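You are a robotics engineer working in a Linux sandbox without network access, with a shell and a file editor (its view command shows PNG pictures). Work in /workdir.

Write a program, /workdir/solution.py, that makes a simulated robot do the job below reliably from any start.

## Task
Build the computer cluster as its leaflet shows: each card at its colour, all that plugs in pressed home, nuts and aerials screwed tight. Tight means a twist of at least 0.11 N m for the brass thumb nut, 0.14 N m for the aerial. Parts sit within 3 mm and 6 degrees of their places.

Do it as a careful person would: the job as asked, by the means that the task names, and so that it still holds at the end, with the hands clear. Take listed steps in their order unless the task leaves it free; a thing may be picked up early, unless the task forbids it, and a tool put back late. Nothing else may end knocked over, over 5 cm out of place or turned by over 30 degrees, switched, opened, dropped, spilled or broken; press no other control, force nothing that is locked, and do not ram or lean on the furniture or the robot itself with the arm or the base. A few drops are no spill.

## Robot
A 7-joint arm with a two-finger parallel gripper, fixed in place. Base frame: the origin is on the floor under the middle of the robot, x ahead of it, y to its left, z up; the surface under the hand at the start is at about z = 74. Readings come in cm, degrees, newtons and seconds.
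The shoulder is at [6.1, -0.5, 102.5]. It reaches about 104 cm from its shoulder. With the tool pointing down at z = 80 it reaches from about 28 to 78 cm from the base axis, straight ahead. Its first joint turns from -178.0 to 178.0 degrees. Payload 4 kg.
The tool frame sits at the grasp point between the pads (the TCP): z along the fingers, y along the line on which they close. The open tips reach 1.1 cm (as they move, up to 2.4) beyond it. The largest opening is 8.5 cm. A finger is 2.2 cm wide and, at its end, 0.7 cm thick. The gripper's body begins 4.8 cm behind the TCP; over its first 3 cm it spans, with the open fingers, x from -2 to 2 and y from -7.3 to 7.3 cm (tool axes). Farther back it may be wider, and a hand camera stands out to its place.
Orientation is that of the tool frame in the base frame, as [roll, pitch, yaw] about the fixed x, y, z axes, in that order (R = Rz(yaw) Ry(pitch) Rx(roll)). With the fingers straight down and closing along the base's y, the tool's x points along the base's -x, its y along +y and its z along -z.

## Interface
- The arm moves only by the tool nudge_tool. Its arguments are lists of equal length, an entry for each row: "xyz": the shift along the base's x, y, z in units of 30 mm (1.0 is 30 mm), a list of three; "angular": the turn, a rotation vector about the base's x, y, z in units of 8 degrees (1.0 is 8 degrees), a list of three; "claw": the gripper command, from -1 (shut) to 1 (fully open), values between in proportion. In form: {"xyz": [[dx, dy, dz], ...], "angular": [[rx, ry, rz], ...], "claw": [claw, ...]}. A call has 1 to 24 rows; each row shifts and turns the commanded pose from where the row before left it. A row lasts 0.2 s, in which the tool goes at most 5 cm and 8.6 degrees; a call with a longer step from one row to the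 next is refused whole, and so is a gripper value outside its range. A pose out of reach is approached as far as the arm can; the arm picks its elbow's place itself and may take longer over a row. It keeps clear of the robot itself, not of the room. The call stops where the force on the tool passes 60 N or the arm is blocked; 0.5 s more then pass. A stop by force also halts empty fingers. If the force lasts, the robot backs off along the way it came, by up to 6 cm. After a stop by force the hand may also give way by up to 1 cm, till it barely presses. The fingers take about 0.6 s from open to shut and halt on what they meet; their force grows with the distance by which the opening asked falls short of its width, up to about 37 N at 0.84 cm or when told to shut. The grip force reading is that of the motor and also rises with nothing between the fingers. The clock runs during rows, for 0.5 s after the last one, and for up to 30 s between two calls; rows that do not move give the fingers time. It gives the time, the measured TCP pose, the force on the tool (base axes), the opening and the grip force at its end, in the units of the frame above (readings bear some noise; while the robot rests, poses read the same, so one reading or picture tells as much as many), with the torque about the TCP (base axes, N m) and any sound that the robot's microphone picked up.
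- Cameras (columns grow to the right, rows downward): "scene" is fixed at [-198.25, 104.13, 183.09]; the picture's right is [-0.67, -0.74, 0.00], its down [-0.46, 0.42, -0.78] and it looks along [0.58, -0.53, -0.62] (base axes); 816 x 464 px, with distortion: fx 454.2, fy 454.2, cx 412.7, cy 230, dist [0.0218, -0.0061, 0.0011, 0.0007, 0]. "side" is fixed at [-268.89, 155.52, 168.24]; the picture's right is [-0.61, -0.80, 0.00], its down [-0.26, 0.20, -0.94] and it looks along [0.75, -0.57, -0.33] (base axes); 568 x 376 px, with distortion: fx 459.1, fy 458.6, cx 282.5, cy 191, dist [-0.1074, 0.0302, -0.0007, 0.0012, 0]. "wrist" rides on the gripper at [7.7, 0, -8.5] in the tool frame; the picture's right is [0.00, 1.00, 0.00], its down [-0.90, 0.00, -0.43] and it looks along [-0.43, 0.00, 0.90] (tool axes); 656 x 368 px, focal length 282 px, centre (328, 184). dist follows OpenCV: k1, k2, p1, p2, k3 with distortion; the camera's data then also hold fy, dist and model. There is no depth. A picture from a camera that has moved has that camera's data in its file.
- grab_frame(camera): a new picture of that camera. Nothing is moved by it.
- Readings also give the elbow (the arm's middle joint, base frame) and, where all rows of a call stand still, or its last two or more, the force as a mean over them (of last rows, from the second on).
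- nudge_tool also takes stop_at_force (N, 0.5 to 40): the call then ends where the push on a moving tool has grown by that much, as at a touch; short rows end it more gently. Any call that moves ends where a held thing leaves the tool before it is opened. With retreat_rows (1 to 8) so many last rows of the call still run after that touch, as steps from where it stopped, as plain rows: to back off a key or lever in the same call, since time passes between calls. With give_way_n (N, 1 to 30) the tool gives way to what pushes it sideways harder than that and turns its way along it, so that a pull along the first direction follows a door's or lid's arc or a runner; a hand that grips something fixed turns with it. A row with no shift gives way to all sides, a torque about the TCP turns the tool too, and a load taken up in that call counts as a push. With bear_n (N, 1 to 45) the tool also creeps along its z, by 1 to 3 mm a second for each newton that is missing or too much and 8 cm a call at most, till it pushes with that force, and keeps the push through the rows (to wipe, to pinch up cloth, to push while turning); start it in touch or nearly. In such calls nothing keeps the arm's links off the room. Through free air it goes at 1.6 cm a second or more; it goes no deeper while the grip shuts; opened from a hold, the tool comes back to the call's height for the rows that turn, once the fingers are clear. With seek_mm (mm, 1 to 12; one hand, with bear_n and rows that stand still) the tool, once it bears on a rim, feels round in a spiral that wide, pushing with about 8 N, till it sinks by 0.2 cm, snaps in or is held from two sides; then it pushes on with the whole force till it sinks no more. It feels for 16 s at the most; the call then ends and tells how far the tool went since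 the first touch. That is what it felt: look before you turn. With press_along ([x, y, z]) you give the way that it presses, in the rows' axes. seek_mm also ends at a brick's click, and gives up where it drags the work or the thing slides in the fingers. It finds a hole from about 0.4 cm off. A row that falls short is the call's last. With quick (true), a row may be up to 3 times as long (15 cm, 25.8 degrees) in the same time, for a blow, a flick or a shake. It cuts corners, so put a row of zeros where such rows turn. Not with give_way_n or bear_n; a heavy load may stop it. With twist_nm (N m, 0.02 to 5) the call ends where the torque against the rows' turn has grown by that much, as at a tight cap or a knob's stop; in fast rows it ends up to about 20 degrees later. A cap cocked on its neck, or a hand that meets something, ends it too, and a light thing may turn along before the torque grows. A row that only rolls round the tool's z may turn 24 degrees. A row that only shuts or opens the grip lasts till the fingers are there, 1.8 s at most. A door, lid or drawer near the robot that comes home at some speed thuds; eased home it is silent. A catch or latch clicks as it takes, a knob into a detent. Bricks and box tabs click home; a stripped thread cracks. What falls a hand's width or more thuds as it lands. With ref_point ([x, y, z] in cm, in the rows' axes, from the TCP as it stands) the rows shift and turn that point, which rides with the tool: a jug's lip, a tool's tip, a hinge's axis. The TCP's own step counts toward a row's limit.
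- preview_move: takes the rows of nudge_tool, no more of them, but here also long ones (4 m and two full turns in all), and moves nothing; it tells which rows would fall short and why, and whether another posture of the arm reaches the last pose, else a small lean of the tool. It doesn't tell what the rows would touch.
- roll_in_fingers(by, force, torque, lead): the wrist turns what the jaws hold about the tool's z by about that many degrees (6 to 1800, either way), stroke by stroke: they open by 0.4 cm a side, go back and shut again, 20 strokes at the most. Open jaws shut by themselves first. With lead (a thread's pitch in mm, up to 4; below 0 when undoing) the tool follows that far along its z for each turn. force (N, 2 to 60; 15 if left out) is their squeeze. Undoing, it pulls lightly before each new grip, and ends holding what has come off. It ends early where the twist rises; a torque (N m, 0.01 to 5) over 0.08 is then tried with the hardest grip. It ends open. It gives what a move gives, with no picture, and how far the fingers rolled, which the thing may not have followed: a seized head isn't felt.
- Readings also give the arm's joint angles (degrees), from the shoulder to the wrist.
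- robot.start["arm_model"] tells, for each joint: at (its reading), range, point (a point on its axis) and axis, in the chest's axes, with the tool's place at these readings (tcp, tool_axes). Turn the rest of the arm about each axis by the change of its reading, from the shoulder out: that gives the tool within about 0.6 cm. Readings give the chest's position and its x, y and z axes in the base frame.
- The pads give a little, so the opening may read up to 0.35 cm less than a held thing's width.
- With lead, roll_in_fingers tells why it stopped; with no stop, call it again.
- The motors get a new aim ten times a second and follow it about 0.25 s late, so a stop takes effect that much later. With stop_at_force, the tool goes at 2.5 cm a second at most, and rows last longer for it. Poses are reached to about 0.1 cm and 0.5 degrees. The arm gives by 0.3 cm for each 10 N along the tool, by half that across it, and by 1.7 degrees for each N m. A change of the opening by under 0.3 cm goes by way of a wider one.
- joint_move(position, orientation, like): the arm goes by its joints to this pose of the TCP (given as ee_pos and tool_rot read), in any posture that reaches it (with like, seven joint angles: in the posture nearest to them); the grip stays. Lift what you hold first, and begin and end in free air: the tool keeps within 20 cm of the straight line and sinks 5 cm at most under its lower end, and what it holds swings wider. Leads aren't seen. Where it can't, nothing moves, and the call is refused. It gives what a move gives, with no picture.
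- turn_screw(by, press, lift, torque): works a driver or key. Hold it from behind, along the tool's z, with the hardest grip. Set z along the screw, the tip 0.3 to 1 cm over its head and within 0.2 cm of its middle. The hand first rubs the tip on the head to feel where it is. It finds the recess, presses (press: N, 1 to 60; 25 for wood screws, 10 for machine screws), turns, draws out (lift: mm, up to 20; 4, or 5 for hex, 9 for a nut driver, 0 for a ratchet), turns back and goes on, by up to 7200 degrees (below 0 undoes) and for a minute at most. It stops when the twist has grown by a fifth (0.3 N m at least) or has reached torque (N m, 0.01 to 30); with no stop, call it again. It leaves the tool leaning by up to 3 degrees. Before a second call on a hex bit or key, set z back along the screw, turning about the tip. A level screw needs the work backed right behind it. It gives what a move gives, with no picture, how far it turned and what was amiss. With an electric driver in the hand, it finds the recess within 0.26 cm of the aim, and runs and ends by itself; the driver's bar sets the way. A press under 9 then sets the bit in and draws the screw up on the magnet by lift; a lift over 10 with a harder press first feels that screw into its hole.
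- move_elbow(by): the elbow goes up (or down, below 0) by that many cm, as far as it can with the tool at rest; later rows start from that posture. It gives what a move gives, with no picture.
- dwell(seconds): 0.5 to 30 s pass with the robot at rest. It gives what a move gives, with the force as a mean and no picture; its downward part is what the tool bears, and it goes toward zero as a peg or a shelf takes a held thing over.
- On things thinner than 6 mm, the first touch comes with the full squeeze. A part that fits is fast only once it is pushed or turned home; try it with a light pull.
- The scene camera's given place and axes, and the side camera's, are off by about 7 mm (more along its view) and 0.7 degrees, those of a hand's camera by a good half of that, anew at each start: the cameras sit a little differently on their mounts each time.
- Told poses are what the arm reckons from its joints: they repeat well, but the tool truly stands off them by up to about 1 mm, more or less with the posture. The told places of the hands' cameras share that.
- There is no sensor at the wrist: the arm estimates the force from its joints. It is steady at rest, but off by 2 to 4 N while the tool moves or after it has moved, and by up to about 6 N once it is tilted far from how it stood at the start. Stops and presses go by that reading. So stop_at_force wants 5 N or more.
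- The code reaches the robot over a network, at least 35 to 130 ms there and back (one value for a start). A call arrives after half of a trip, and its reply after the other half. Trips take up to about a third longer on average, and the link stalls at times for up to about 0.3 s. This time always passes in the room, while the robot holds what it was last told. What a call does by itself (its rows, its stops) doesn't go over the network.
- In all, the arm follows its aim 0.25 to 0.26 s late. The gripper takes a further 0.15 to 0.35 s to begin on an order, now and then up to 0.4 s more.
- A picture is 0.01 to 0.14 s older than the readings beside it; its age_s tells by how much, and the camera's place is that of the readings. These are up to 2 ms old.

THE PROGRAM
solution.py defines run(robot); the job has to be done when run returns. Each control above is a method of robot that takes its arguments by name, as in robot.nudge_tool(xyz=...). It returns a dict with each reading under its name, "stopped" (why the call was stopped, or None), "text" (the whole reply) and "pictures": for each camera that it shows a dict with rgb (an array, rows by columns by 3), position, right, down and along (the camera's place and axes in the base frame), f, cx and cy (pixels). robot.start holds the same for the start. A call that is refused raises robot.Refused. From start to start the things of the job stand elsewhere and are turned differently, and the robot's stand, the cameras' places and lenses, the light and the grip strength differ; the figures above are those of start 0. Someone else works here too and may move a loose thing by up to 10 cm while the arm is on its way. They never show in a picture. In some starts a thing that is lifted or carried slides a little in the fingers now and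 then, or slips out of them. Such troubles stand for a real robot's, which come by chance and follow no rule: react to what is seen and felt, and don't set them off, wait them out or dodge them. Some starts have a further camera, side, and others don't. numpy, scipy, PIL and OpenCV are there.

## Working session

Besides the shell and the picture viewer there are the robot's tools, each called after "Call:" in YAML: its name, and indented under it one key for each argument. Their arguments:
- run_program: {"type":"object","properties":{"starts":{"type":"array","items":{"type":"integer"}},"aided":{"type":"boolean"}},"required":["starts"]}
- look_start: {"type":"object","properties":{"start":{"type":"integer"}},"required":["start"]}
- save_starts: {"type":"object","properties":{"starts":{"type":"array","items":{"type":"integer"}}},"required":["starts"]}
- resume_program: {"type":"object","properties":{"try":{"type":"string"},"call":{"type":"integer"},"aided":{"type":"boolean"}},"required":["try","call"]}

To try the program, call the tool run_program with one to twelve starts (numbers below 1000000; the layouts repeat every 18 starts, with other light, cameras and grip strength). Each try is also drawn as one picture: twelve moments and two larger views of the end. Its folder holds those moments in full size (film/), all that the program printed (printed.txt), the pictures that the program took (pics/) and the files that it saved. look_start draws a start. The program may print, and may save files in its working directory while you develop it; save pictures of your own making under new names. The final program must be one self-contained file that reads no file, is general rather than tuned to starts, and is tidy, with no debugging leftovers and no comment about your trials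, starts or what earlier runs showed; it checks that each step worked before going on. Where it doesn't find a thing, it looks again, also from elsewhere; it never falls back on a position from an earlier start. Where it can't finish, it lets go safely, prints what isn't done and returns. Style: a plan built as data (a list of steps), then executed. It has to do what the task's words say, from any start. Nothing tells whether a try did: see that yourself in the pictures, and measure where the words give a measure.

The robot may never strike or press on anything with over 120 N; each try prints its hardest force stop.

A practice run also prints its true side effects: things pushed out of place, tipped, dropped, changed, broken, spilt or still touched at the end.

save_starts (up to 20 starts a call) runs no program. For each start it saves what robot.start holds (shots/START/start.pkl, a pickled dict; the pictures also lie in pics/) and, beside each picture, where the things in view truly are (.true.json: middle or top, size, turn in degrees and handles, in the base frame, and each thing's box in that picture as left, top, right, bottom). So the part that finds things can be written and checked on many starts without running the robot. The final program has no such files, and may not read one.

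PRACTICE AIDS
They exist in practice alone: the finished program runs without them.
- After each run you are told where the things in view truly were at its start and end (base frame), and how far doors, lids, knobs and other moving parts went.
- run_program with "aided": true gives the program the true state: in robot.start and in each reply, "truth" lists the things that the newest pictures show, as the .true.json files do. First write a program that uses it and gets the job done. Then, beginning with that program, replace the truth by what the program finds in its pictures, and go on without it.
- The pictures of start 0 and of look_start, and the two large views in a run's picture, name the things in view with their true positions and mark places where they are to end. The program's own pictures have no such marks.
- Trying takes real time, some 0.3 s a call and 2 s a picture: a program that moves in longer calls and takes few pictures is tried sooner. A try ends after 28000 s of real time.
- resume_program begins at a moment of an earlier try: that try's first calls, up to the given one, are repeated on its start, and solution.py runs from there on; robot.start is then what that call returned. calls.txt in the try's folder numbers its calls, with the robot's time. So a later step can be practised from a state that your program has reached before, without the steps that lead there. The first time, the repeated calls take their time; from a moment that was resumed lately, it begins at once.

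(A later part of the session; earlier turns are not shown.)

```bash
cd /workdir && cat src/h_scout.py src/g_grips.py
```

```text
# ---------------------------------------------------------------- getting about and looking

CRUISE = TABLE + 11.5       # the least height at which the hand and its load travel
SURVEY = (                  # (azimuth, radius) of a spot, and the camera's (roll, distance, lean)
    [((azimuth, 62), (150, 43, 18)) for azimuth in (10, 40, 70)]
    + [((azimuth, 68), (80, 34, -10)) for azimuth in (65, 38, 10)]
    + [((azimuth, 42), (0, 38, 0)) for azimuth in (15, 48, 80)])
SEARCHES = (                # from what distance to look round a place, else the survey's shift; the least resemblance
    (30, -7, 1.5 * SEEN), (None, 0, 1.5 * SEEN), (21, 7, SEEN), (None, 14, 0.75 * SEEN))
CALIBRATION = [(-145, 28, -10), (-90, 28, 25), (0, 28, -15), (90, 28, -20), (145, 28, 15)]


def viewpoint(target, bearing, distance, lean):
    """The tool pose from which the camera sees the target clear of the fingers."""
    sight = turn(EY, -15) @ pose(-EZ * distance)
    return hand_pose(target, bearing) @ turn(EY, -lean) @ pose(sight[:3, 3] - NOMINAL_MOUNT[:3, 3])


class Scout:
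    """Takes the hand safely over the bench, and finds things with its camera."""

    def __init__(self, arm, scene):
        self.arm, self.scene = arm, scene

    def moving_bodies(self, tool):
        """The hand with its load; an empty one also as it is when it has opened."""
        loads = [(part.kind.shape, tool @ part.place) for part in self.scene.held_by(self.arm)]
        return [(hand_shape(round(self.arm.opening, 1)), tool)] + (loads or [(hand_shape(WIDEST), tool)])

    def above(self, tool, level):
        lowest = min(shape.lowest(at) for shape, at in self.moving_bodies(tool))
        return raised(tool, max(0, level - lowest))

    def room(self, tool, limit):
        """The gap, up to the limit, between the hand with its load and the other things."""
        others = self.scene.bodies(self.arm)
        return min(clearance(shape, at, others, limit) for shape, at in self.moving_bodies(tool))

    def is_free(self, tool, margin=1.5):
        return self.room(tool, margin) >= margin

    def leave_brink(self, part):
        """Takes a part that was picked up near the table's edge inward, before it is lifted high."""
        arm, (spots, room) = self.arm, self.scene.clear_spots
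        shifts = spots - part.middle[:2]
        shift = shifts[np.argmax(np.minimum(room, 10.5) - 0.6 * norm(shifts, axis=1))]
        path = list(itertools.takewhile(lambda tool: arm.reaches(tool) and self.is_free(tool, 1),
                                        arm.line(arm.at, pose([*shift, 0]) @ arm.at, 1)))
        debug("brink", part, shift, len(path))
        if len(path) > 2:
            arm.glide(path[-1], stride=2)

    def cruise(self, target):
        """Goes over the target by the lowest free way, opening an empty hand, and tells whether it got there."""
        arm = self.arm
        for level in CRUISE + np.arange(0, 20, 1.5):
            ends = [arm.eased(self.above(tool, level)) for tool in (arm.at, target)]
            path = [arm.eased(tool) for tool in arm.line(*ends, 3.5)]
            if all(map(self.is_free, path)):
                break
        rise = arm.line(arm.at, self.above(arm.at, level), 2.5)
        if apart(arm.at, rise[-1])[0] > 0.3:
            arm.glide(*map(arm.eased, rise[1:]))
        arm.lift_elbow()
        if not self.scene.held_by(arm):
            arm.aperture = WIDEST
        arm.glide(*path[1:])
        if arm.opening < arm.aperture - 0.3:
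            arm.nudge()
        return np.less(apart(arm.at, path[-1]), (1.5, 6)).all()

    def travel(self, target):
        """Goes over the target, by way of the plain posture if the arm is wound up."""
        if self.arm.wound_up or not self.cruise(target):
            debug("unwind", self.arm.reply["joint angles"], target[:3, 3])
            self.arm.glide(self.arm.eased(self.above(self.arm.at, CRUISE + 10)))
            self.arm.unwind(self.arm.at[:3, 3] if self.scene.chassis.missing else self.scene.chassis.middle)
            debug("unwound", self.arm.reply["joint angles"])
            if not self.cruise(target):
                raise Setback("the arm did not get there")

    def look(self, tool=None):
        if tool is not None:
            self.travel(tool)
        picture = self.arm.robot.grab_frame(camera="wrist")["pictures"]["wrist"]
        view = View(picture, self.arm.opening, self.scene.lens)
        self.arm.agree_with(view)
        return view

    def look_at(self, target, roll, distance, lean):
        return self.look(viewpoint(target, bearing_of(target - self.arm.shoulder) + roll, distance, lean))

    def survey(self, shift=0):
        """Views of the whole table, from places that are turned by the shift (degrees)."""
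        base = pose([*self.arm.shoulder[:2], TABLE])
        return [self.look_at(apply(base @ turn(EZ, azimuth + shift), EX * radius), *camera)
                for (azimuth, radius), camera in SURVEY]

    def look_round(self, thing, distance, count):
        """Views of a thing's place from several sides that leave it in sight."""
        arm, others = self.arm, self.scene.bodies(thing, self.arm) + [(GROUND, pose())]
        target, centre, options = thing.middle, self.scene.chassis.middle, []
        for bearing, lean, more in itertools.product(range(0, 360, 20), (-15, 0, 15, 30), (0, 5)):
            tool = viewpoint(target, bearing, distance + more, lean)
            if (arm.reaches(tool) and norm(tool[:2, 3]) > 26 and arm.keeps_off_walls(tool, centre, target)
                    and self.above(tool, CRUISE)[2, 3] < tool[2, 3] + 1 and self.is_free(tool, 2)):
                sight = np.linspace(target, (tool @ NOMINAL_MOUNT)[:3, 3], 40)
                room = min(shape.distance(apply(inverse(at), sight[4:]), 2) for shape, at in others)
                options.append((tool, unit(sight[-1] - target), room - more / 15))
        views, sights = [], []
        for _ in range(min(count, len(options))):
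            roll = arm.attitude(arm.at)[0]
            merits = [merit - abs(arm.attitude(tool)[0] - roll) / 150 - abs(sight[2] - 0.88)
                      + 4 * min([0.65] + [norm(sight - taken) for taken in sights])
                      for tool, sight, merit in options]
            tool, sight, _ = options.pop(int(np.argmax(merits)))
            sights.append(sight)
            with contextlib.suppress(Setback):
                views.append(self.look(tool))
        return views

    def take_stock(self):
        """Finds the chassis, calibrates the camera on it, finds all else, and gives the slots' colours."""
        scene = self.scene
        views = self.survey()
        scene.balance_colours(views)
        for shift in (12, 24, None):
            if scene.find_chassis(views, self.arm.shoulder):
                break
            if shift is None:
                raise Setback("the chassis was not found")
            views += self.survey(shift)
        close = [self.look_at(apply(scene.chassis.at, 2 * EZ), *camera) for camera in CALIBRATION]
        scene.calibrate(views + close)
        views += close
        debug("lens", step_between(pose(), scene.lens.offset))
        for shift in (8, -8, None):
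            if self.spot_fixtures(views) or shift is None:
                break
            views += self.survey(shift)
        self.spot_parts(views)
        scene.first_clear_spots = scene.clear_spots
        return scene.read_labels(views)

    def take_stock_again(self):
        """Finds the chassis and the loose parts anew, as any of them may have been moved."""
        scene = self.scene
        self.locate(scene.chassis)
        views = self.survey()
        for part in scene.parts:
            if part.holder is None or part.holder in scene.racks:
                part.place, part.holder, part.missing, part.quality = part.at, None, True, 0
        self.spot_parts(views)

    def spot_fixtures(self, views):
        """Notes the leaflet and the racks, and tells whether all of them are known."""
        scene = self.scene
        return all([self.spot(scene.leaflet, views, 36, 1.4 * SEEN)]
                   + [self.spot(holder, views, 48, 1.4 * SEEN) for holder in scene.racks])

    def spot_parts(self, views):
        scene, centre = self.scene, self.scene.chassis.middle[:2]
        scene.fill_racks(views)
        for part in scene.parts:
            self.spot(part, views, 52, (1.4 if part.imprint else 0.7) * SEEN)
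        scene.clear_spots = TableMap(views, scene.bodies(), centre - 45, centre + 45).clear_spots()

    def spot(self, thing, views, span, least):
        """Notes a missing thing where the views show it best round the chassis, and tells whether it is known."""
        sightings = self.scene.sightings(thing, views, self.scene.chassis.middle, span) if thing.missing else []
        for score, at in sightings[:1]:
            if score > least:
                thing.put(at)
            debug("spot", thing, score, at)
        return not thing.missing

    def inspect(self, thing, least=SEEN):
        """Looks closely at and round a thing's supposed place, and tells whether it is there."""
        scene, size = self.scene, thing.kind.shape.radius
        views = self.look_round(thing, 20 + 0.5 * size, 3 if thing.imprint and not thing.holder else 2)
        if not views:
            return False
        if thing.holder:
            return scene.follow(thing, views)
        supposed = [thing.at] + [at for _, at in scene.sightings(thing, views, thing.middle, size + 10)[:1]]
        found = [(0, thing.at)]
        for at, (slack, trust) in itertools.product(supposed, ((ON_TABLE, 1), (ANYHOW, ASKEW))):
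            thing.put(at)
            seen = scene.refit(thing, views, slack)
            if seen and scene.may_lie(thing, seen[1]) and (
                    slack is ON_TABLE or clearance(thing.kind.shape, seen[1], scene.bodies(thing)) < 0.4):
                found.append((trust * seen[0], seen[1]))
        score, at = max(found, key=lambda entry: entry[0])
        debug("inspect", thing, score, at, np.array([entry[0] for entry in found[1:]]))
        thing.put(at)
        thing.quality = score
        if thing.kind.strokes:
            scene.tell_top_from_foot(thing, views)
        return score > least

    def locate(self, thing):
        """Makes sure of a thing's pose: where it was, else near there, else anywhere on the table."""
        scene = self.scene
        if not thing.missing and self.inspect(thing):
            return
        last = thing.at
        for distance, shift, least in SEARCHES:
            thing.place, thing.holder, thing.missing, thing.quality = last, None, True, 0
            if distance and last is not None:
                views, centre, span = self.look_round(thing, distance, 6), thing.middle, distance - 5
            else:
                views, centre, span = self.survey(shift), scene.chassis.middle, 60
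            scene.fill_racks(views)
            if not thing.missing and self.inspect(thing):
                return
            thing.place, thing.holder, thing.missing, tried = last, None, True, []
            for score, at in scene.sightings(thing, views, centre, span):
                if score > 0.6 * least and len(tried) < 3 and all(norm(at[:2, 3] - spot) > 5 for spot in tried):
                    tried.append(at[:2, 3])
                    thing.put(at)
                    if self.inspect(thing, least):
                        return
                    thing.missing = True
        thing.place, thing.holder, thing.missing, thing.blanks = last, None, True, ()
        raise Setback(f"the {thing.kind.name} was not found")

# ---------------------------------------------------------------- choosing grips

@dataclass(eq=False)
class Grip:
    """A way to hold a part: the tool's pose in the part's frame and the width between the pads."""
    tool: np.ndarray
    width: float
    cost: float = 0.0
    rough: bool = False     # the pads do not lie flat on the part, so it may turn between them


@dataclass
class Stance:
    """A grip as used at one place: the part's pose there and how wide the fingers may open."""
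    grip: Grip
    at: np.ndarray
    opening: float
    cost: float

    @property
    def tool(self):
        return self.at @ self.grip.tool


def centred(place, grip_tool):
    """A part's pose in the tool's frame, once the shutting pads have squared and centred it."""
    pads = place @ grip_tool @ pose(2 * EZ)
    return pose(-EY * pads[1, 3]) @ aligned(place, pads[:3, 1], EY, pads[:3, 3])


def corner_first(tips, low, high):
    """Poses of slanting finger tips whose leading corner stops just short of a thin box's far face."""
    poses = []
    for axis in (0, 2):
        way = tips[axis, 2]
        if high[axis] - low[axis] < 2 and 0.4 < abs(way) < 0.9:
            corner = tips[:3, 3].copy()
            corner[axis] = high[axis] - 0.11 if way > 0 else low[axis] + 0.11
            poses.append(pose(corner - 1.1 * tips[:3, 0] * np.sign(tips[axis, 0] * way), tips[:3, :3]))
    return poses


@lru_cache(maxsize=None)
def grips_for(kind):
    """All ways to hold a kind of part, the firmest and most central first."""
    corners = kind.shape.solids[0].corners
    low, high = corners.min(0), corners.max(0)
    length = high[2] - low[2]
    inset = length / 2 if length < 2 else min(length / 4, 1.3)
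    heights = {round(height, 3) for height in (high[2] - inset, high[2] - length / 2, low[2] + inset)}
    grips = []
    for rank, axis in enumerate(kind.jaws):
        width, half = 2 * high[axis], high[1 - axis]
        offsets = [0] if half < 1.05 else half * np.array([0, -0.35, 0.35, -0.7, 0.7][:3 if half < 1.5 else 5])
        flat = half if kind.symmetry else 0.25
        x, z = np.mgrid[0.05 - flat:flat:0.1, 0.05 + low[2]:high[2]:0.1]
        face = np.dstack([x, 0 * x, z])
        for angle, offset, height in itertools.product([-7, 7, *range(-180, 180, 15)], offsets, heights):
            aim = pose((offset, 0, height)) @ turn(EY, angle) @ turn(EX, 180)
            depths = [aim @ pose(EZ * depth) for depth in (1.2, 0.85, 0.5, 0.25, 0, -0.25)]
            for tips in depths + corner_first(aim, np.r_[-half, 0, low[2]], np.r_[half, 0, high[2]]):
                on_pad = apply(inverse(tips), face)
                touching = (abs(on_pad[..., 0]) < 1.1) & (on_pad[..., 2] < 0) & (on_pad[..., 2] > -3.7)
                if kind.symmetry == ROUND:
                    touching &= touching.all(0)
                area = touching.sum() * 0.01 * half / flat
                if area > 0.3:
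                    cost = (rank + 2 / min(area, 5) + 0.5 * min(abs(x[touching].mean()), 3)
                            + 0.1 * (tips - aim)[:3, 3] @ aim[:3, 2] + 0.8 * (high[2] - height) / length)
                    tool = turn(EZ, 90 * (1 - axis)) @ tips @ pose(-EZ * finger_tip(width))
                    grips.append(Grip(tool, width, cost))
                    if kind.symmetry == 1:
                        grips.append(Grip(tool @ turn(EZ, 180), width, cost))
    return sorted(grips, key=lambda grip: grip.cost)


def rough_grips(shape, at, tries=12000):
    """Grips drawn by lot that serve to get a part out of an awkward pose."""
    points, normals, area = shape.skin(2500)
    points, normals, grips = apply(at, points), normals @ at[:3, :3].T, []
    for k in chance.integers(len(points), size=tries):
        face = at[:3, k % 3] if k % 2 else normals[k]
        across = unit(face * [1, 1, chance.uniform(0, 1)] + chance.normal(0, 0.12, 3))
        side = unit(np.cross(across, chance.normal(-EZ, 0.6)))
        tips = pose(points[k], np.c_[side, across, np.cross(side, across)]) @ pose(EZ * chance.uniform(0, 0.8))
        tips = raised(tips, max(0, TABLE + chance.uniform(0.1, 0.4) + 1.1 * abs(side[2]) - tips[2, 3]))
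        local = apply(inverse(tips), points)
        within = (abs(local[:, 0]) < 1.1) & (local[:, 2] < 0) & (local[:, 2] > -3.7)
        local, squareness = local[within], normals[within] @ across
        low, high = local[:, 1].min(initial=np.inf), local[:, 1].max(initial=-np.inf)
        pads = [local[(abs(local[:, 1] - end) < 0.4) & (way * squareness > 0.88)]
                for way, end in ((-1, low), (1, high))]
        touching = area * min(map(len, pads))
        if touching > 0.25 and 0.6 < high - low < WIDEST - 0.6:
            first, second = (pad.mean(0) for pad in pads)
            slant = norm(unit(second - first)[::2])
            lever = apply(inverse(tips) @ at, shape.middle) - (first + second) / 2
            tool = inverse(at) @ tips @ pose((0, (low + high) / 2, -finger_tip(high - low)))
            if slant < 0.5:
                grips.append(Grip(tool, high - low, 1 / min(touching, 3) + 4 * slant + 0.2 * norm(lever), True))
    return grips


@dataclass(eq=False)
class Site:
    """A place at which a part is to be taken or let go, with the posture wanted there."""
    place: np.ndarray           # the part's pose, in the holder's frame if there is one
    holder: Thing = None
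    entry: float = 1.0          # how deep the part enters
    easy_lean: float = 35.0     # the lean that costs as much as a grip across the wide side
    roll: float = 0.0           # the wrist's best roll
    misses: tuple = ()          # tool poses that have not worked there

    @property
    def at(self):
        return self.holder.at @ self.place if self.holder else self.place

    def rules_out(self, tool):
        return sum(np.less(apart(tool, miss), (3, 20)).all() for miss in self.misses) > 1

    def lean_cost(self, lean, skew):
        """The cost of a hand's lean (degrees), with the line on which its fingers close rising by the skew."""
        cost = np.minimum((lean / self.easy_lean) ** 2, 2 + lean / 20) + (skew / 0.2) ** 2
        return np.where((lean < 62) & (abs(skew) < 0.6), cost, np.inf)


class GripPlanner:
    """Finds grips on one part that the arm reaches and that keep the hand off the other things."""

    def __init__(self, arm, scene, part, margin=0.08):
        self.arm, self.kind, self.others = arm, part.kind, scene.bodies(part) + [(GROUND, pose())]
        self.centre, self.margin = scene.chassis.middle, margin
        self.twins = np.array(part.kind.twins())
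        self.stance = lru_cache(maxsize=None)(self.stance)

    def room(self, opening, tool):
        hand = hand_shape(round(opening, 1))
        gap = clearance(hand, tool, self.others[:-1])
        for distance in (2.5, 5) if gap > 0 else ():
            gap = clearance(hand, withdrawn(tool, distance), self.others[:-1], gap)
        return gap

    def reaches(self, tool, rise):
        return (self.arm.reaches(tool) and self.arm.spans(raised(tool, rise))
                and self.arm.keeps_off_walls(tool, self.centre, tool[:3, 3]))

    def ways_in(self, spot):
        """From how many of eight sides a leaning hand gets to a spot on the table."""
        def gets_in(tool):
            return self.reaches(tool, 3.5) and clearance(hand_shape(7), tool, self.others[:-1]) > 0.5

        return sum(any(gets_in(hand_pose([*spot, TABLE + 2.3], bearing) @ turn(EY, 50) @ turn(EZ, roll))
                       for roll in (0, 180)) for bearing in range(0, 360, 45))

    def stance(self, grip, site):
        """The best use of a grip at a site, or None."""
        options = []
        for at in site.at @ self.twins[:1 if grip.rough else None]:
            tool = at @ grip.tool
            cost = site.lean_cost(lean_of(tool), tool[2, 1])
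            if cost < np.inf and self.reaches(tool, site.entry + 2.5) and not site.rules_out(tool):
                options.append((cost + 0.3 * ((self.arm.attitude(tool)[0] - site.roll) / 150) ** 2, at, tool))
        best, shut = None, hand_shape(round(grip.width, 1))
        for cost, at, tool in sorted(options, key=lambda option: option[0]):
            if best and cost >= best.cost:
                break
            if (clearance(shut, tool, self.others) < self.margin
                    or clearance(shut, tool, [(self.kind.shape, at)]) < self.margin - 0.18):
                continue
            for play in np.minimum((0.9, 0.6, 0.4, 0.25), (WIDEST - grip.width) / 2):
                gap = min(play, self.room(grip.width + 2 * play, tool))
                total = cost + 0.25 / max(gap + 0.08 - self.margin, 1e-3) - 0.25 / 0.9
                if gap > self.margin and (not best or total < best.cost - 1e-6):
                    best = Stance(grip, at, grip.width + 2 * play, total)
                if gap == play:
                    break
        return best

    def best(self, *sites, grips=None):
        """The cost and the stances of the best grip that serves all the sites, or None."""
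        grips = grips or grips_for(self.kind)
        tools = np.array([grip.tool @ pose(EZ * finger_tip(grip.width)) for grip in grips])
        floors = np.array([grip.cost for grip in grips])
        for site in sites:
            x, y, z, height = np.einsum("tk,gkj->jgt", (site.at @ self.twins)[:, 2], tools)
            costs = site.lean_cost(np.degrees(np.arccos(np.clip(-z, -1, 1))), y)
            floors += np.where(height - 1.1 * abs(x) > TABLE, costs, np.inf).min(1)
        limit, chosen = np.inf, None
        for tried, index in enumerate(np.argsort(floors)):
            if floors[index] >= limit or (chosen and tried > 60):
                break
            stances = list(itertools.takewhile(bool, (self.stance(grips[index], site) for site in sites)))
            cost = grips[index].cost + sum(stance.cost for stance in stances)
            if len(stances) == len(sites) and cost < limit:
                limit, chosen = cost, (cost, *stances)
        return chosen
```

```bash
cd /workdir && cat src/f_scene.py src/e_arm.py
```

```text
# ---------------------------------------------------------------- keeping track of the things

SEEN = 0.25     # the least resemblance at which a thing counts as seen
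ASKEW = 0.87    # how far to trust a pose that is not a plain rest on the table
ON_TABLE = (1, 1, 0.01, 0.03, 0.03, 10)
IN_POCKET = (0.1, 0.1, 0.01, 0.3, 2, 1)
IN_SEAT = (0.03, 0.03, 0.3, 0.3, 1, 1)
IN_FINGERS = (0.001, 0.03, 0.001, 1, 0.01, 0.3)
ADRIFT = (0.3, 0.03, 0.4, 1, 5, 0.3)
ANYHOW = (1, 1, 0.5, 10, 10, 10)


@dataclass(eq=False)
class Thing:
    """A thing on the table, or one that a holder (the arm, the chassis or a rack) carries."""
    kind: Kind
    place: np.ndarray = None    # its pose, in the holder's frame if it has one
    holder: object = None
    missing: bool = True        # it is not at that place, or has not been found yet
    quality: float = 0.0        # its resemblance when it was last seen from nearby
    imprint: Imprint = None     # of its latest grip
    misses: tuple = ()          # tool poses in which it could not be gripped
    blanks: tuple = ()          # points at which it seemed to be, but the fingers closed on nothing
    stops: tuple = ()           # points from which it has been picked up

    @property
    def at(self):
        return self.holder.at @ self.place if self.holder else self.place

    @property
    def middle(self):
        return apply(self.at, self.kind.shape.middle)

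    def put(self, at, holder=None):
        self.place = inverse(holder.at) @ at if holder else at
        self.holder, self.missing = holder, False


class Scene:
    """What is known of the bench, and the ways to bring that up to date from pictures."""

    def __init__(self, kinds):
        self.lens = Lens()
        self.chassis, self.leaflet = Thing(CHASSIS), Thing(LEAFLET)
        self.racks = [Thing(kind) for kind in RACKS]
        self.parts = [Thing(kind) for kind in kinds]
        self.first_clear_spots = self.clear_spots = None

    def bodies(self, *without):
        """The shapes and poses of the known things, but for the given ones and what they hold."""
        return [(thing.kind.shape, thing.at) for thing in [self.chassis, self.leaflet, *self.racks, *self.parts]
                if not thing.missing and thing not in without and thing.holder not in without]

    def held_by(self, holder):
        return [part for part in self.parts if part.holder is holder and not part.missing]

    def loaded_shape(self, thing):
        """The shape of a thing with what it holds; a rack not yet found is taken to be filled."""
        loads = [(part.kind, part.place) for part in self.held_by(thing)]
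        if thing.missing:
            loads += [(kind, place) for kind, place in thing.kind.pockets if kind not in (POWER, RADIO)]
        solids = [solid.placed(place) for kind, place in loads for solid in kind.shape.solids]
        return Shape(thing.kind.shape.solids + solids) if solids else thing.kind.shape

    def roomy_spots(self, part, shoulder, brink, count=12):
        """Spots for a part on the bare table, each with its merit by room, reach and being off the table's brink."""
        spots, room = self.clear_spots
        risk = np.maximum(brink - room, 0)
        known = [apply(at, shape.corners).reshape(-1, 3) for shape, at in self.bodies(part)]
        room = np.min([room, 3 - beyond(np.vstack(known), spots), *(beyond(body, spots) for body in known)], axis=0)
        merits = (np.minimum(room, 8) + np.minimum(room, 4.5) - 0.1 * abs(norm(spots - shoulder[:2], axis=1) - 50)
                  - 0.1 * norm(spots - self.chassis.middle[:2], axis=1) - risk)
        for _ in range(count):
            yield merits.max(), spots[merits.argmax()]
            merits[norm(spots - spots[merits.argmax()], axis=1) < 6] = -np.inf

    def balance_colours(self, views):
        """Takes the colour cast from the mat, which fills a third of the views and is the least red thing in them."""
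        colours = np.vstack([view.rgb[::4, ::4].reshape(-1, 3) for view in views]).astype(np.float32)
        colours = colours[(colours[:, 1] > 60) & (colours.max(1) < 250)]
        ranked = colours[np.argsort(colours[:, 0] / colours.sum(1))]
        self.lens.gain = np.float32(MAT[:3]) / np.median(ranked[:len(ranked) * 3 // 10], 0)

    def calibrate(self, views):
        """Fits the camera's place on its mount together with the chassis."""
        self.chassis.put(fit(CHASSIS.shape, self.chassis.at, views, self.bodies(self.chassis),
                             (1, 1, 0.02, 0.1, 0.1, 3), (16, 13, 11, 9, 7, 6, 5, 4, 3, 2, 1.5, 1.5),
                             lens_slack=(0.4, 0.4, 0.6, 0.5, 0.5, 0.5)))

    def find_chassis(self, views, centre):
        """Tells whether the views show the chassis, once the camera is calibrated on it."""
        found = [(1.6 * SEEN, None, pose())]
        for _, at in self.sightings(self.chassis, views, centre, 90)[:3]:
            self.lens.offset = pose()
            self.chassis.put(at)
            self.calibrate(views)
            found.append((resemblance(CHASSIS.shape, self.chassis.at, views, [])[0], self.chassis.at, self.lens.offset))
        _, self.chassis.place, self.lens.offset = max(found, key=lambda entry: entry[0])
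        self.chassis.missing = self.chassis.place is None
        return not self.chassis.missing

    def read_labels(self, views):
        """For each colour of card, the slot whose label has that colour."""
        shown = []
        for x in SLOTS:
            label = apply(self.chassis.at, [(x, LABEL_Y, BOARD_TOP + 0.01)])
            colours = []
            for view in views:
                pixel, tracer = view.project(label), Tracer(view, self.bodies())
                if view.inside(pixel)[0] and tuple(tracer.paints[tracer.cast(pixel)[1][0]]) == LABEL:
                    colours.append(view.colours(pixel[None])[0, 0])
            if not colours:
                raise Setback("a slot's label could not be seen")
            shown.append(tone(np.median(colours, 0))[1])
        hues = {colour: tone(np.array(paint[:3]))[1] for colour, paint in CARD_PAINTS.items()}
        order = min(itertools.permutations(hues),
                    key=lambda colours: norm(np.array([hues[colour] for colour in colours]) - shown))
        return dict(zip(order, SLOTS))

    def sightings(self, thing, views, centre, span):
        """Where round the centre the views show the thing, the best first."""
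        if not views:
            return []
        others = self.bodies(thing)
        table_map = TableMap(views, others, centre[:2] - span, centre[:2] + span)
        found = search(table_map, thing.kind, self.loaded_shape(thing), others)
        if thing.imprint and span < 30:
            fallen = Silhouettes(views, others, thing.kind.shape, self.was_bare).search(thing.at, span)
            found += [(ASKEW * score, at) for score, at in fallen]
        return best_first((score, at) for score, at in found
                          if norm(at[:2, 3] - centre[:2]) < span and self.may_lie(thing, at))

    def was_bare(self, points):
        """Whether the points are over the table where nothing unknown was at first, and not behind the leaflet."""
        spots, room = self.first_clear_spots
        bare = np.r_[room, 0][KDTree(spots).query(points[..., :2], distance_upper_bound=1)[1]] > 0
        if not self.leaflet.missing:
            local = apply(inverse(self.leaflet.at), points)
            bare &= (local[..., 1] < 2) | (abs(local[..., 0]) > 18)
        return bare

    def may_lie(self, thing, at):
        """Whether a thing would bear on something there and overlap nothing; a fallen one needs a once bare spot."""
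        shape, others = thing.kind.shape, self.bodies(thing, self.leaflet)
        core = apply(at, shape.solids[0].corners.mean(0))
        if thing.imprint and not self.was_bare(core):
            return False
        if sum(norm(apply(at, shape.middle) - blank) < 2 for blank in thing.blanks) > 2:
            return False
        if any(other.distance(apply(inverse(other_at), [core]), 0) < -0.1 for other, other_at in others):
            return False
        return -0.6 < min(clearance(shape, at, others), shape.lowest(at) - TABLE) < 0.4

    def refit(self, thing, views, slack, pivot=None):
        """The resemblance and pose of a thing near its known pose, or None if the views hide it."""
        shape, others = self.loaded_shape(thing), self.bodies(thing)
        fits = [fit(shape, thing.at, views, others, slack, reaches, pivot)
                for reaches in ((3, 2, 1.5), (12, 8, 5, 3, 2, 1.5))]
        near, far = ((*resemblance(shape, at, views, others), at) for at in fits)
        score, points, at = far if far[0] > 1.1 * near[0] else near
        return (score, at) if points > 12 else None

    def tell_top_from_foot(self, part, views):
        """Turns a part's pose over if its paint and its lettering or fins show better that way."""
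        shape, others = part.kind.shape, self.bodies(part)

        def merit(at):
            return resemblance(shape, at, views, others)[0] + sum(
                4 * paint_shown(shape, at, view, others) + strokes_shown(part.kind, at, view, others) / 6000
                for view in views)

        over = part.at @ pose(2 * shape.solids[0].corners.mean(0)) @ turn(EX, 180)
        debug("ink", part, 100 * (merit(part.at) - merit(over)))
        part.put(max(part.at, over, key=merit))

    def follow(self, thing, views):
        """Brings a thing's pose up to date, and tells whether it is still about where it was."""
        slack, pivot = (IN_POCKET, thing.at) if thing.holder else (ON_TABLE, None)
        score, at = self.refit(thing, views, slack, pivot) or (0, None)
        debug("follow", thing, score, at)
        if score < max(SEEN, 0.55 * thing.quality):
            return False
        thing.put(at, thing.holder)
        return True

    def follow_along(self, part, view):
        """Finds where along its length a part stands between the fingers, and tells whether it does."""
        shape, others, found = part.kind.shape, self.bodies(part), []
        for shift in np.arange(-1.2, 1.3, 0.3):
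            start = part.at @ pose(EY * shift)
            at = fit(shape, start, [view], others, (0.05, 0.5, 0.001, 0.01, 2, 3), (5, 3, 2, 1.5), start)
            found.append((resemblance(shape, at, [view], others)[0] - 0.02 * abs(shift), at))
        score, at = max(found, key=lambda entry: entry[0])
        debug("follow", part, score, at, np.array([entry[0] for entry in found]))
        part.put(part.at @ pose(EY * (inverse(part.at) @ at)[1, 3]))
        part.quality = 0
        return score > 0.7 * SEEN

    def shows(self, part, views):
        """Whether the views show a part in the place that it is thought to have."""
        score, at = self.refit(part, views, IN_SEAT, part.at) or (0, None)
        debug("confirm", part, score, at)
        return score > SEEN / 2 and norm(apply(at, part.kind.shape.middle) - part.middle) < 1

    def follow_in_fingers(self, part, view):
        """Brings a held part's pose up to date: it may have slid between the pads, or hang askew."""
        shape, others, tool = part.kind.shape, self.bodies(part), view.tool
        slid, pads, found = tool @ part.imprint.find(view), tool @ pose(1.7 * EZ), []
        for skew in (0, -2, 2) if part.kind in CARDS.values() else (0,):
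            at = fit(shape, pads @ turn(EX, skew) @ inverse(pads) @ slid, [view], others, IN_FINGERS, pivot=pads)
            found.append((resemblance(shape, at, [view], others)[0] - 0.01 * abs(skew), at))
        score, at = max(found, key=lambda entry: entry[0])
        debug("held", part, score, at if score > 1.5 * SEEN else slid)
        part.put(at if score > 1.5 * SEEN else slid, part.holder)

    def search_fingers(self, part, view):
        """Takes a held part to have turned far between the pads, if the view shows it clearly better so."""
        shape, others, pads = part.kind.shape, self.bodies(part), view.tool @ pose(1.7 * EZ)
        found = [(1.35 * resemblance(shape, part.at, [view], others)[0], part.at)]
        for x, z, angle in itertools.product((-1, 0, 1), (0, 0.7, 1.4), range(-30, 31, 6)):
            start = pads @ pose((x, 0, z)) @ turn(EY, angle) @ inverse(pads) @ part.at
            at = fit(shape, start, [view], others, ADRIFT, (8, 5, 3, 2, 1.5), pads)
            found.append((resemblance(shape, at, [view], others)[0], at))
        score, at = best_first(found)[0]
        debug("held", part, score, at, "WIDE", found[0][0])
        if score > SEEN and apart(at, part.at)[1] > 3:
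            part.put(at, part.holder)

    def fill_racks(self, views):
        """Looks in the racks' free pockets for the parts that are missing."""
        for part in self.parts:
            if part.missing:
                last_place, found = part.place, []
                for holder, at in self.free_pockets(part.kind):
                    part.put(at, holder)
                    near = best_views(part.kind.shape, at, views, self.bodies(part))
                    seen = near and self.refit(part, near, IN_POCKET, at)
                    debug("pocket", part, *(seen or (0, None)))
                    if seen and seen[0] > SEEN:
                        found.append((*seen, holder))
                part.place, part.holder, part.missing = last_place, None, True
                if found:
                    part.put(*max(found, key=lambda entry: entry[0])[1:])

    def free_pockets(self, kind):
        """The racks' empty pockets that take the kind, as (rack, pose) pairs."""
        return [(holder, holder.at @ place) for holder in self.racks if not holder.missing
                for taken, place in holder.kind.pockets
                if np.allclose(taken.shape.high, kind.shape.high)
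                and all(norm(part.place[:2, 3] - place[:2, 3]) > 1 for part in self.held_by(holder))]

# ---------------------------------------------------------------- moving the arm

WIDEST = 8.5
TOUCH = 8       # N


class Setback(Exception):
    """Something did not work as planned; the step can be tried again."""


def hand_pose(at, bearing, swing=(0, 0, 0)):
    """Fingers down with the camera on the side of the bearing, then swung by a rotation vector."""
    return moved(turn(EZ, bearing) @ turn(EX, 180), np.r_[at, swing])


def lean_of(tool):
    return np.degrees(np.arccos(np.clip(-tool[2, 2], -1, 1)))


def withdrawn(tool, distance):
    """The tool drawn upward within the plane of its pads."""
    return pose(unit(EZ - tool[:3, 1] * tool[2, 1]) * distance) @ tool


class Arm:
    """The robot's arm and gripper, with their latest readings."""

    def __init__(self, robot):
        self.robot = robot
        self.aperture = WIDEST
        self.latched = False    # a plug was heard to snap home, and not to pop out again
        self.bias = np.zeros(6)     # from the tool's pose as read to its pose as the camera's data tell it
        self.note(robot.start)
        model = robot.start["arm_model"]
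        joints = np.array([model["point"][k] for k in (1, 3, 5)] + [model["tcp"]])
        self.upper_arm, self.forearm, self.hand_length = norm(np.diff(joints, axis=0), axis=1)
        shoulder = np.r_[model["point"][0][:2], joints[0, 2]]
        self.shoulder = robot.start["chest position"] + shoulder @ robot.start["chest axes"]

    def note(self, reply):
        axes = Rotation.from_euler("xyz", reply["tool_rot"], degrees=True).as_matrix()
        self.at = moved(pose(reply["ee_pos"], axes), self.bias)
        self.opening = reply["grip_width"]
        heard = str(reply.get("heard"))
        self.latched = (self.latched or "snap" in heard) and "pop" not in heard
        self.reply = reply
        return reply

    def agree_with(self, view):
        self.bias += 0.25 * step_between(self.at, view.tool)
        self.at = view.tool

    def call(self, control, **arguments):
        try:
            return self.note(getattr(self.robot, control)(**arguments))
        except self.robot.Refused as refusal:
            raise Setback(str(refusal)) from refusal

    @property
    def wound_up(self):
        return abs(self.reply["joint angles"][4]) > 130

    def to_wrist(self, tool):
        return tool[:3, 3] - self.hand_length * tool[:3, 2] - self.shoulder

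    def to_elbow(self, wrist):
        """From the shoulder to the elbow at its highest."""
        along = unit(wrist)
        ahead = (self.upper_arm ** 2 - self.forearm ** 2 + wrist @ wrist) / (2 * norm(wrist))
        return along * ahead + unit(EZ - along * along[2]) * np.sqrt(max(self.upper_arm ** 2 - ahead ** 2, 0))

    def attitude(self, tool):
        """The wrist's roll, and the bearing and swing with which hand_pose gives the tool."""
        swing = unit(np.array([tool[1, 2], -tool[0, 2], 0])) * np.radians(lean_of(tool))
        outward = bearing_of(self.to_wrist(tool))
        roll = (bearing_of(cv2.Rodrigues(-swing)[0] @ tool[:3, 0]) - outward + 180) % 360 - 180
        return roll, outward + roll, swing

    def spans(self, tool):
        """Whether the arm gets there neither stretched, nor upright, nor bent too far."""
        wrist = self.to_wrist(tool)
        if not 27 < norm(wrist) < self.upper_arm + self.forearm - 1.7 or abs(bearing_of(wrist)) > 112:
            return False
        elbow = self.to_elbow(wrist)
        return elbow[:2] @ unit(wrist[:2]) > 7 and unit(wrist - elbow) @ tool[:3, 2] > -0.3

    def reaches(self, tool):
        return self.spans(tool) and abs(self.attitude(tool)[0]) < 160

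    def keeps_off_walls(self, tool, centre, target):
        """Whether the hand stays near the shoulder, near the centre of the work, or about as far out as its target."""
        points = apply(tool, [(0, 0, 0), NOMINAL_MOUNT[:3, 3], -EZ * self.hand_length])
        from_shoulder, from_centre = (norm((points - origin)[:, :2], axis=1) for origin in (self.shoulder, centre))
        return ((from_shoulder < 42) | (from_centre < max(46, norm((target - centre)[:2]) + 5))).all()

    def eased(self, tool):
        """The pose, leaned outward or inward as little as the arm needs to get there."""
        across = unit(np.cross(self.to_wrist(tool), EZ))
        leaned = (moved(tool, np.r_[0, 0, 0, across * np.radians(lean * way)])
                  for lean in range(0, 45, 3) for way in (1, -1))
        return next(filter(self.spans, leaned), tool)

    def line(self, start, end, stride):
        """Poses from start to end, turning the way round that the wrist allows."""
        first, last = (np.r_[tool[:3, 3], np.hstack(self.attitude(tool)[1:])] for tool in (start, end))
        change = last - first
        angle = abs(change[3]) + np.degrees(norm(change[4:]))
        count = int(max(norm(change[:3]) / stride, angle / 8.3)) + 1
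        return [hand_pose(p[:3], p[3], p[4:]) for p in np.linspace(first, last, count + 1)]

    def nudge(self, steps=((0,) * 6,), **options):
        steps = np.array(steps, float)
        return self.call("nudge_tool", xyz=(steps[:, :3] / 3).tolist(),
                         angular=(np.degrees(steps[:, 3:]) / 8).tolist(),
                         claw=[float(2 * self.aperture / WIDEST - 1)] * len(steps), **options)

    def glide(self, *targets, stride=4.0, **options):
        """Goes through the targets in straight lines."""
        path = [self.at]
        for target in targets:
            path += self.line(path[-1], target, stride)[1:]
        steps = [step_between(*pair) for pair in itertools.pairwise(path)]
        for first in range(0, len(steps), 24):
            if self.nudge(steps[first:first + 24], **options)["stopped"]:
                raise Setback(self.reply["stopped"])

    def creep(self, *targets):
        """Goes slowly through the targets, stops at a touch, and corrects what is left over."""
        self.glide(*targets, stride=2, stop_at_force=15)
        for within in (0.1, 0.2):
            distance, angle = apart(self.at, targets[-1])
            if distance > within or angle > 8 * within:
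                self.glide(targets[-1], stop_at_force=15)
        if apart(self.at, targets[-1])[0] > 0.4:
            raise Setback("the hand fell short of its pose")

    def touch(self, target):
        """Goes gently toward the target, till it meets something."""
        steps = [step_between(*pair) for pair in itertools.pairwise(self.line(self.at, target, 0.25))]
        self.nudge(steps[:24], stop_at_force=TOUCH)

    def set_opening(self, width):
        self.aperture = min(width, WIDEST)
        self.nudge()

    def lift_elbow(self):
        sag = (self.shoulder + self.to_elbow(self.to_wrist(self.at)) - self.reply["elbow"])[2]
        if sag > 1.5:
            self.call("move_elbow", by=float(sag))

    def pose_at(self, angles):
        """The tool's pose at the given joint angles."""
        start = self.robot.start
        model, result = start["arm_model"], pose(start["chest position"], np.transpose(start["chest axes"]))
        for point, axis, change in zip(np.array(model["point"]), np.array(model["axis"]), angles - model["at"]):
            result = result @ pose(point) @ turn(axis, change) @ pose(-point)
        return result @ pose(model["tcp"], np.transpose(model["tool_axes"]))

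    def unwind(self, toward):
        """Goes by the joints, in short moves, into the plain posture with the hand held high toward a point."""
        plain = np.array([bearing_of(toward - self.shoulder), 18, 0, 65, 0, 97, 0])
        now = np.array(self.reply["joint angles"])
        for angles in np.linspace(now, plain, int(abs(plain - now).max() / 35) + 2)[1:]:
            tool = self.pose_at(angles)
            with contextlib.suppress(Setback):
                self.call("joint_move", position=tool[:3, 3].tolist(), like=angles.tolist(),
                          orientation=Rotation.from_matrix(tool[:3, :3]).as_euler("xyz", degrees=True).tolist())
```

```bash
cd /workdir/dev && cp -r ../src /tmp/src_v10 && cat ed.py && grep -n "likeness_in_glare" ../src/*.py && cat L.sh && sed -n 1,80p hooks.py
```

```text
def sub(f,a,b,n=1):
    import glob
    f=glob.glob('/workdir/src/%s*.py'%f)[0] if len(f)==1 else f
    s=open(f).read(); assert s.count(a)>=1,(f,a); s=s.replace(a,b) if n==0 else s.replace(a,b,n); open(f,'w').write(s)
def between(f,a,b,new):
    import glob
    f=glob.glob('/workdir/src/%s*.py'%f)[0] if len(f)==1 else f
    s=open(f).read(); i=s.index(a); j=s.index(b,i+1) if b else len(s); open(f,'w').write(s[:i]+new+s[j:])
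../src/c_vision.py:39:def likeness_in_glare(colours, paint):
../src/c_vision.py:272:        tints.extend(np.maximum(likeness_in_glare(colours, paints[:, :3]), 0.6 * glaring))
../src/c_vision.py:285:    return np.mean(own * (likeness_in_glare(view.colours(grid[None])[0], shape.paints[0, :3]) - 0.5))
../src/d_search.py:179:        own, known = likeness_table(paint, likeness_in_glare)[view.colour_index] / 255, known / 255
#!/bin/bash
# L.sh run from to [grep]
awk "/=== STEP $2 /,/=== STEP $3 /" /workdir/runs/${1/_/_start}/log.txt | grep -E "${4:-.}" | tr -s ' ' | sed -e 's/stopped in row [0-9]*: the force on the tool changed by as mu[a-z ]*/TOUCH /' -e 's/-0\. /0 /g; s/-0\.\]/0]/g; s/\[ /[/g; s/ \]/]/g; s/ c[0-9]* / /; s/\(\.[0-9][0-9]\)[0-9]*/\1/g; s/\b0\.\([0-9]\)/.\1/g; s/None/-/g' | cut -c1-170
# development hooks: logging, saving views and states
import pickle,time,os,resource
np.set_printoptions(suppress=True,linewidth=200,precision=2)
DEV=dict(truth=[],calls=0,pics=0,t=0,log=open('log.txt','w'),t0=time.time())
TN={'chassis':'cluster chassis','fan':'cluster fan','drive':'storage drive','thumb nut':'brass thumb nut',**{c+' card':c+' computer card' for c in CARDS}}
class Proxy:
    def __init__(s,r): s._r=r; s.start=r.start; s.Refused=r.Refused
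    def __getattr__(s,n):
        f=getattr(s._r,n)
        def g(**kw):
            if n=='nudge_tool' and DEV.get('drop') is not None:
                k=DEV['drop']; m=len(kw['claw']); DEV['drop']-=m
                if k<m or 'stop_at_force' in kw:
                    k=min(k,m-1); DEV['drop']=None; c=min(1,2*(DEV['w']+1.5)/8.5-1); Z=[[0,0,0]]*3
                    f(xyz=(kw['xyz']+Z)[:k+4][:24],angular=(kw['angular']+Z)[:k+4][:24],claw=([-1]*k+[c]*4)[:24]); DEV['calls']+=2
                    d=dict(f(xyz=Z[:1],angular=Z[:1],claw=[-1])); d['stopped']='DROPPED'; DEV['w']=d['grip_width']; log('DROPPED',d['ee_pos']); return d
            d=f(**kw); DEV['calls']+=1
            if 'truth' in d: DEV['truth']=d['truth']
            if n=='grab_frame':
                p=dict(d['pictures']['wrist']); p['rgb']=cv2.imencode('.png',p['rgb'])[1]
                with open('views.pkl','ab') as o: pickle.dump(dict(p=p,w=DEV.get('w',8.5),truth=d.get('truth'),call=DEV['calls'],state=state(DEV['b']) if 'b' in DEV else None),o)
                DEV['pics']+=1
            elif 'time_s' in d:
                DEV['t']=d['time_s']; DEV['w']=d['grip_width']
                if (d.get('heard') or d['stopped']) and 'bear_n' not in kw and n!='roll_in_fingers' and (d.get('heard') or kw.get('stop_at_force')!=TOUCH): log('  !',n,d.get('heard'),(d['stopped'] or '')[:60],d['ee_pos'],d['contact_force'],d['grip_width'])
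            return d
        return g
PLAN=make_plan(dict(zip(CARDS, SLOTS)))
def things(b): s=b.scene; return [s.chassis,s.leaflet,*s.racks,*s.parts]
def state(b,full=False):
    T=things(b); H=T+[b.arm]
    return dict(clear=b.scene.clear_spots if full else None,lens=(b.scene.lens.offset,b.scene.lens.gain),arm=b.arm.at,aperture=b.arm.aperture,things=[{**{k:v for k,v in vars(t).items() if k not in('kind','holder','imprint')},'imprint':bool(t.imprint) or None,'holder':None if t.holder is None else H.index(t.holder)} for t in T])
def restore(b,st):
    T=things(b); H=T+[b.arm]; b.scene.lens.offset,b.scene.lens.gain=st['lens']; b.arm.aperture=st['aperture']; b.scene.first_clear_spots=b.scene.clear_spots=st.get('clear')
    for t,d in zip(T,st['things']): vars(t).update(d); t.holder=None if d['holder'] is None else H[d['holder']]
def log(*a): print('%4d p%d c%d'%(DEV['t'],DEV['pics']-1,DEV['calls']),*[('%.2f'%x if isinstance(x,float) else x) for x in a],file=DEV['log'],flush=True)
def terr(th,at):
    k=th.kind; m=apply(at,(0,0,5.6) if k is CHASSIS else k.shape.middle); L=[t for t in DEV['truth'] if t['name']==TN.get(k.name,k.name)]
    if not L: return ''
    t=min(L,key=lambda t:norm(m-t['centre'])); return 'ERR %s yaw%.0f tilt%.0f/%d'%(m-t['centre'],(bearing_of(at[:3,0])-t['yaw']+90)%180-90,np.degrees(np.arccos(min(1,at[2,2]))),t['tilt'])
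def debug(tag,*a):
    if tag=='step':
        if a[0]>=LAST: raise Setback('enough')
        DEV['b']=a[1]; pickle.dump(state(a[1],True),open('state%d.pkl'%a[0],'wb')); log('=== STEP',a[0],PLAN[a[0]].kind.name if a[0]<len(PLAN) else '','real %d cpu %d mem %d'%(time.time()-DEV['t0'],time.process_time(),resource.getrusage(0).ru_maxrss/1024))
    elif tag in('follow','pocket','spot','inspect','held','confirm'):
        th,score,at=a[:3]
        if at is None: return log(tag,th.kind.name,'hidden')
        d=step_between(th.at if th.place is not None else at,at); R=th.holder.at[:3,:3] if th.holder else np.eye(3)
        log(tag,th.kind.name,float(score),*(['at',apply(at,th.kind.shape.middle),at[2,:3]] if tag in('spot','inspect') else []),'d',d[:3]@R,np.round(np.degrees(d[3:]@R),1),terr(th,at),*a[3:])
    elif tag=='plan':
        c=a[1]; log(tag,a[0].kind.name,c and 'ROUGH '*c[1].grip.rough+'cost %.2f w%.1f grip %s '%(c[0],c[1].grip.width,apply(c[1].grip.tool,EZ*finger_tip(c[1].grip.width)))+' | '.join('lean%.0f roll%.0f open%.1f c%.2f'%(lean_of(s.tool),DEV['b'].arm.attitude(s.tool)[0],s.opening,s.cost) for s in c[1:]),*a[2:])
    elif tag=='imprinted':
        if DROP and id(a[0]) not in DEV:
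            DEV[id(a[0])]=1; rng=DEV.setdefault('rng',np.random.default_rng(int(abs(DEV['b'].arm.at[0,3])*1000)))
            if rng.random()<DROP: DEV['drop']=int(rng.integers(2,22))
        if FAKE and id(a[0]) not in DEV:
            DEV[id(a[0])]=1; arm=DEV['b'].arm; rng=DEV.setdefault('rng',np.random.default_rng(int(arm.at[0,3]*100))); w=arm.opening; at0=arm.at
            z,ang=rng.uniform(.2,.3 if a[0].kind in(BAR,NUT) else .6),rng.uniform(-6,6); P=pose(EZ*rng.uniform(0,2)); S=P@pose(EZ*z)@turn(EY,ang)@inverse(P)
            arm.set_opening(w+.6); arm.creep(at0@inverse(S)); arm.set_opening(0); S=inverse(arm.at)@at0
            log('FAKE',a[0].kind.name,z,ang,step_between(a[0].place,S@a[0].place)[:3]); pickle.dump(S,open('fake%d.pkl'%(DEV['pics']-1),'wb'))
            arm.glide(raised(arm.at,3),stride=.8); g=arm.glide
            def once(*a,**k): del arm.glide
            arm.glide=once
    elif tag=='before': log(tag,a[0].kind.name,step_between(a[1],a[0].at)[:3],terr(a[0],a[0].at))
    elif tag in('seek','roll'):
        r=a[2]
        if DEV.get('last') is r: return
        DEV['last']=r; log(tag,a[0].kind.name,a[1],(r['stopped'] or '')[:60].replace('stopped in row 1: ',''),r.get('heard'),r.get('the tool went since the first touch',r.get('fingers rolled')),'F',r['contact_force'],'w',r['grip_width'],'j7',r['joint angles'][6],terr(a[0],a[0].at))
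    else: log(tag,*[x.kind.name if isinstance(x,Thing) else x for x in a])
_run=run
def run(robot):
    try:
        if not RESUME: return _run(Proxy(robot))
        b=Builder(Proxy(robot),PLAN); restore(b,pickle.load(open('/workdir/runs/%s/state%d.pkl'%RESUME[:2],'rb')))
        for n in range(RESUME[1],RESUME[2]):
            debug('step',n,b)
            if n==0: b.bring_within_reach(PLAN)
            try: b.carry_out(PLAN[n])
            except Setback as e: print('FAILED',n,e); break
        else: debug('step',RESUME[2],b)
```

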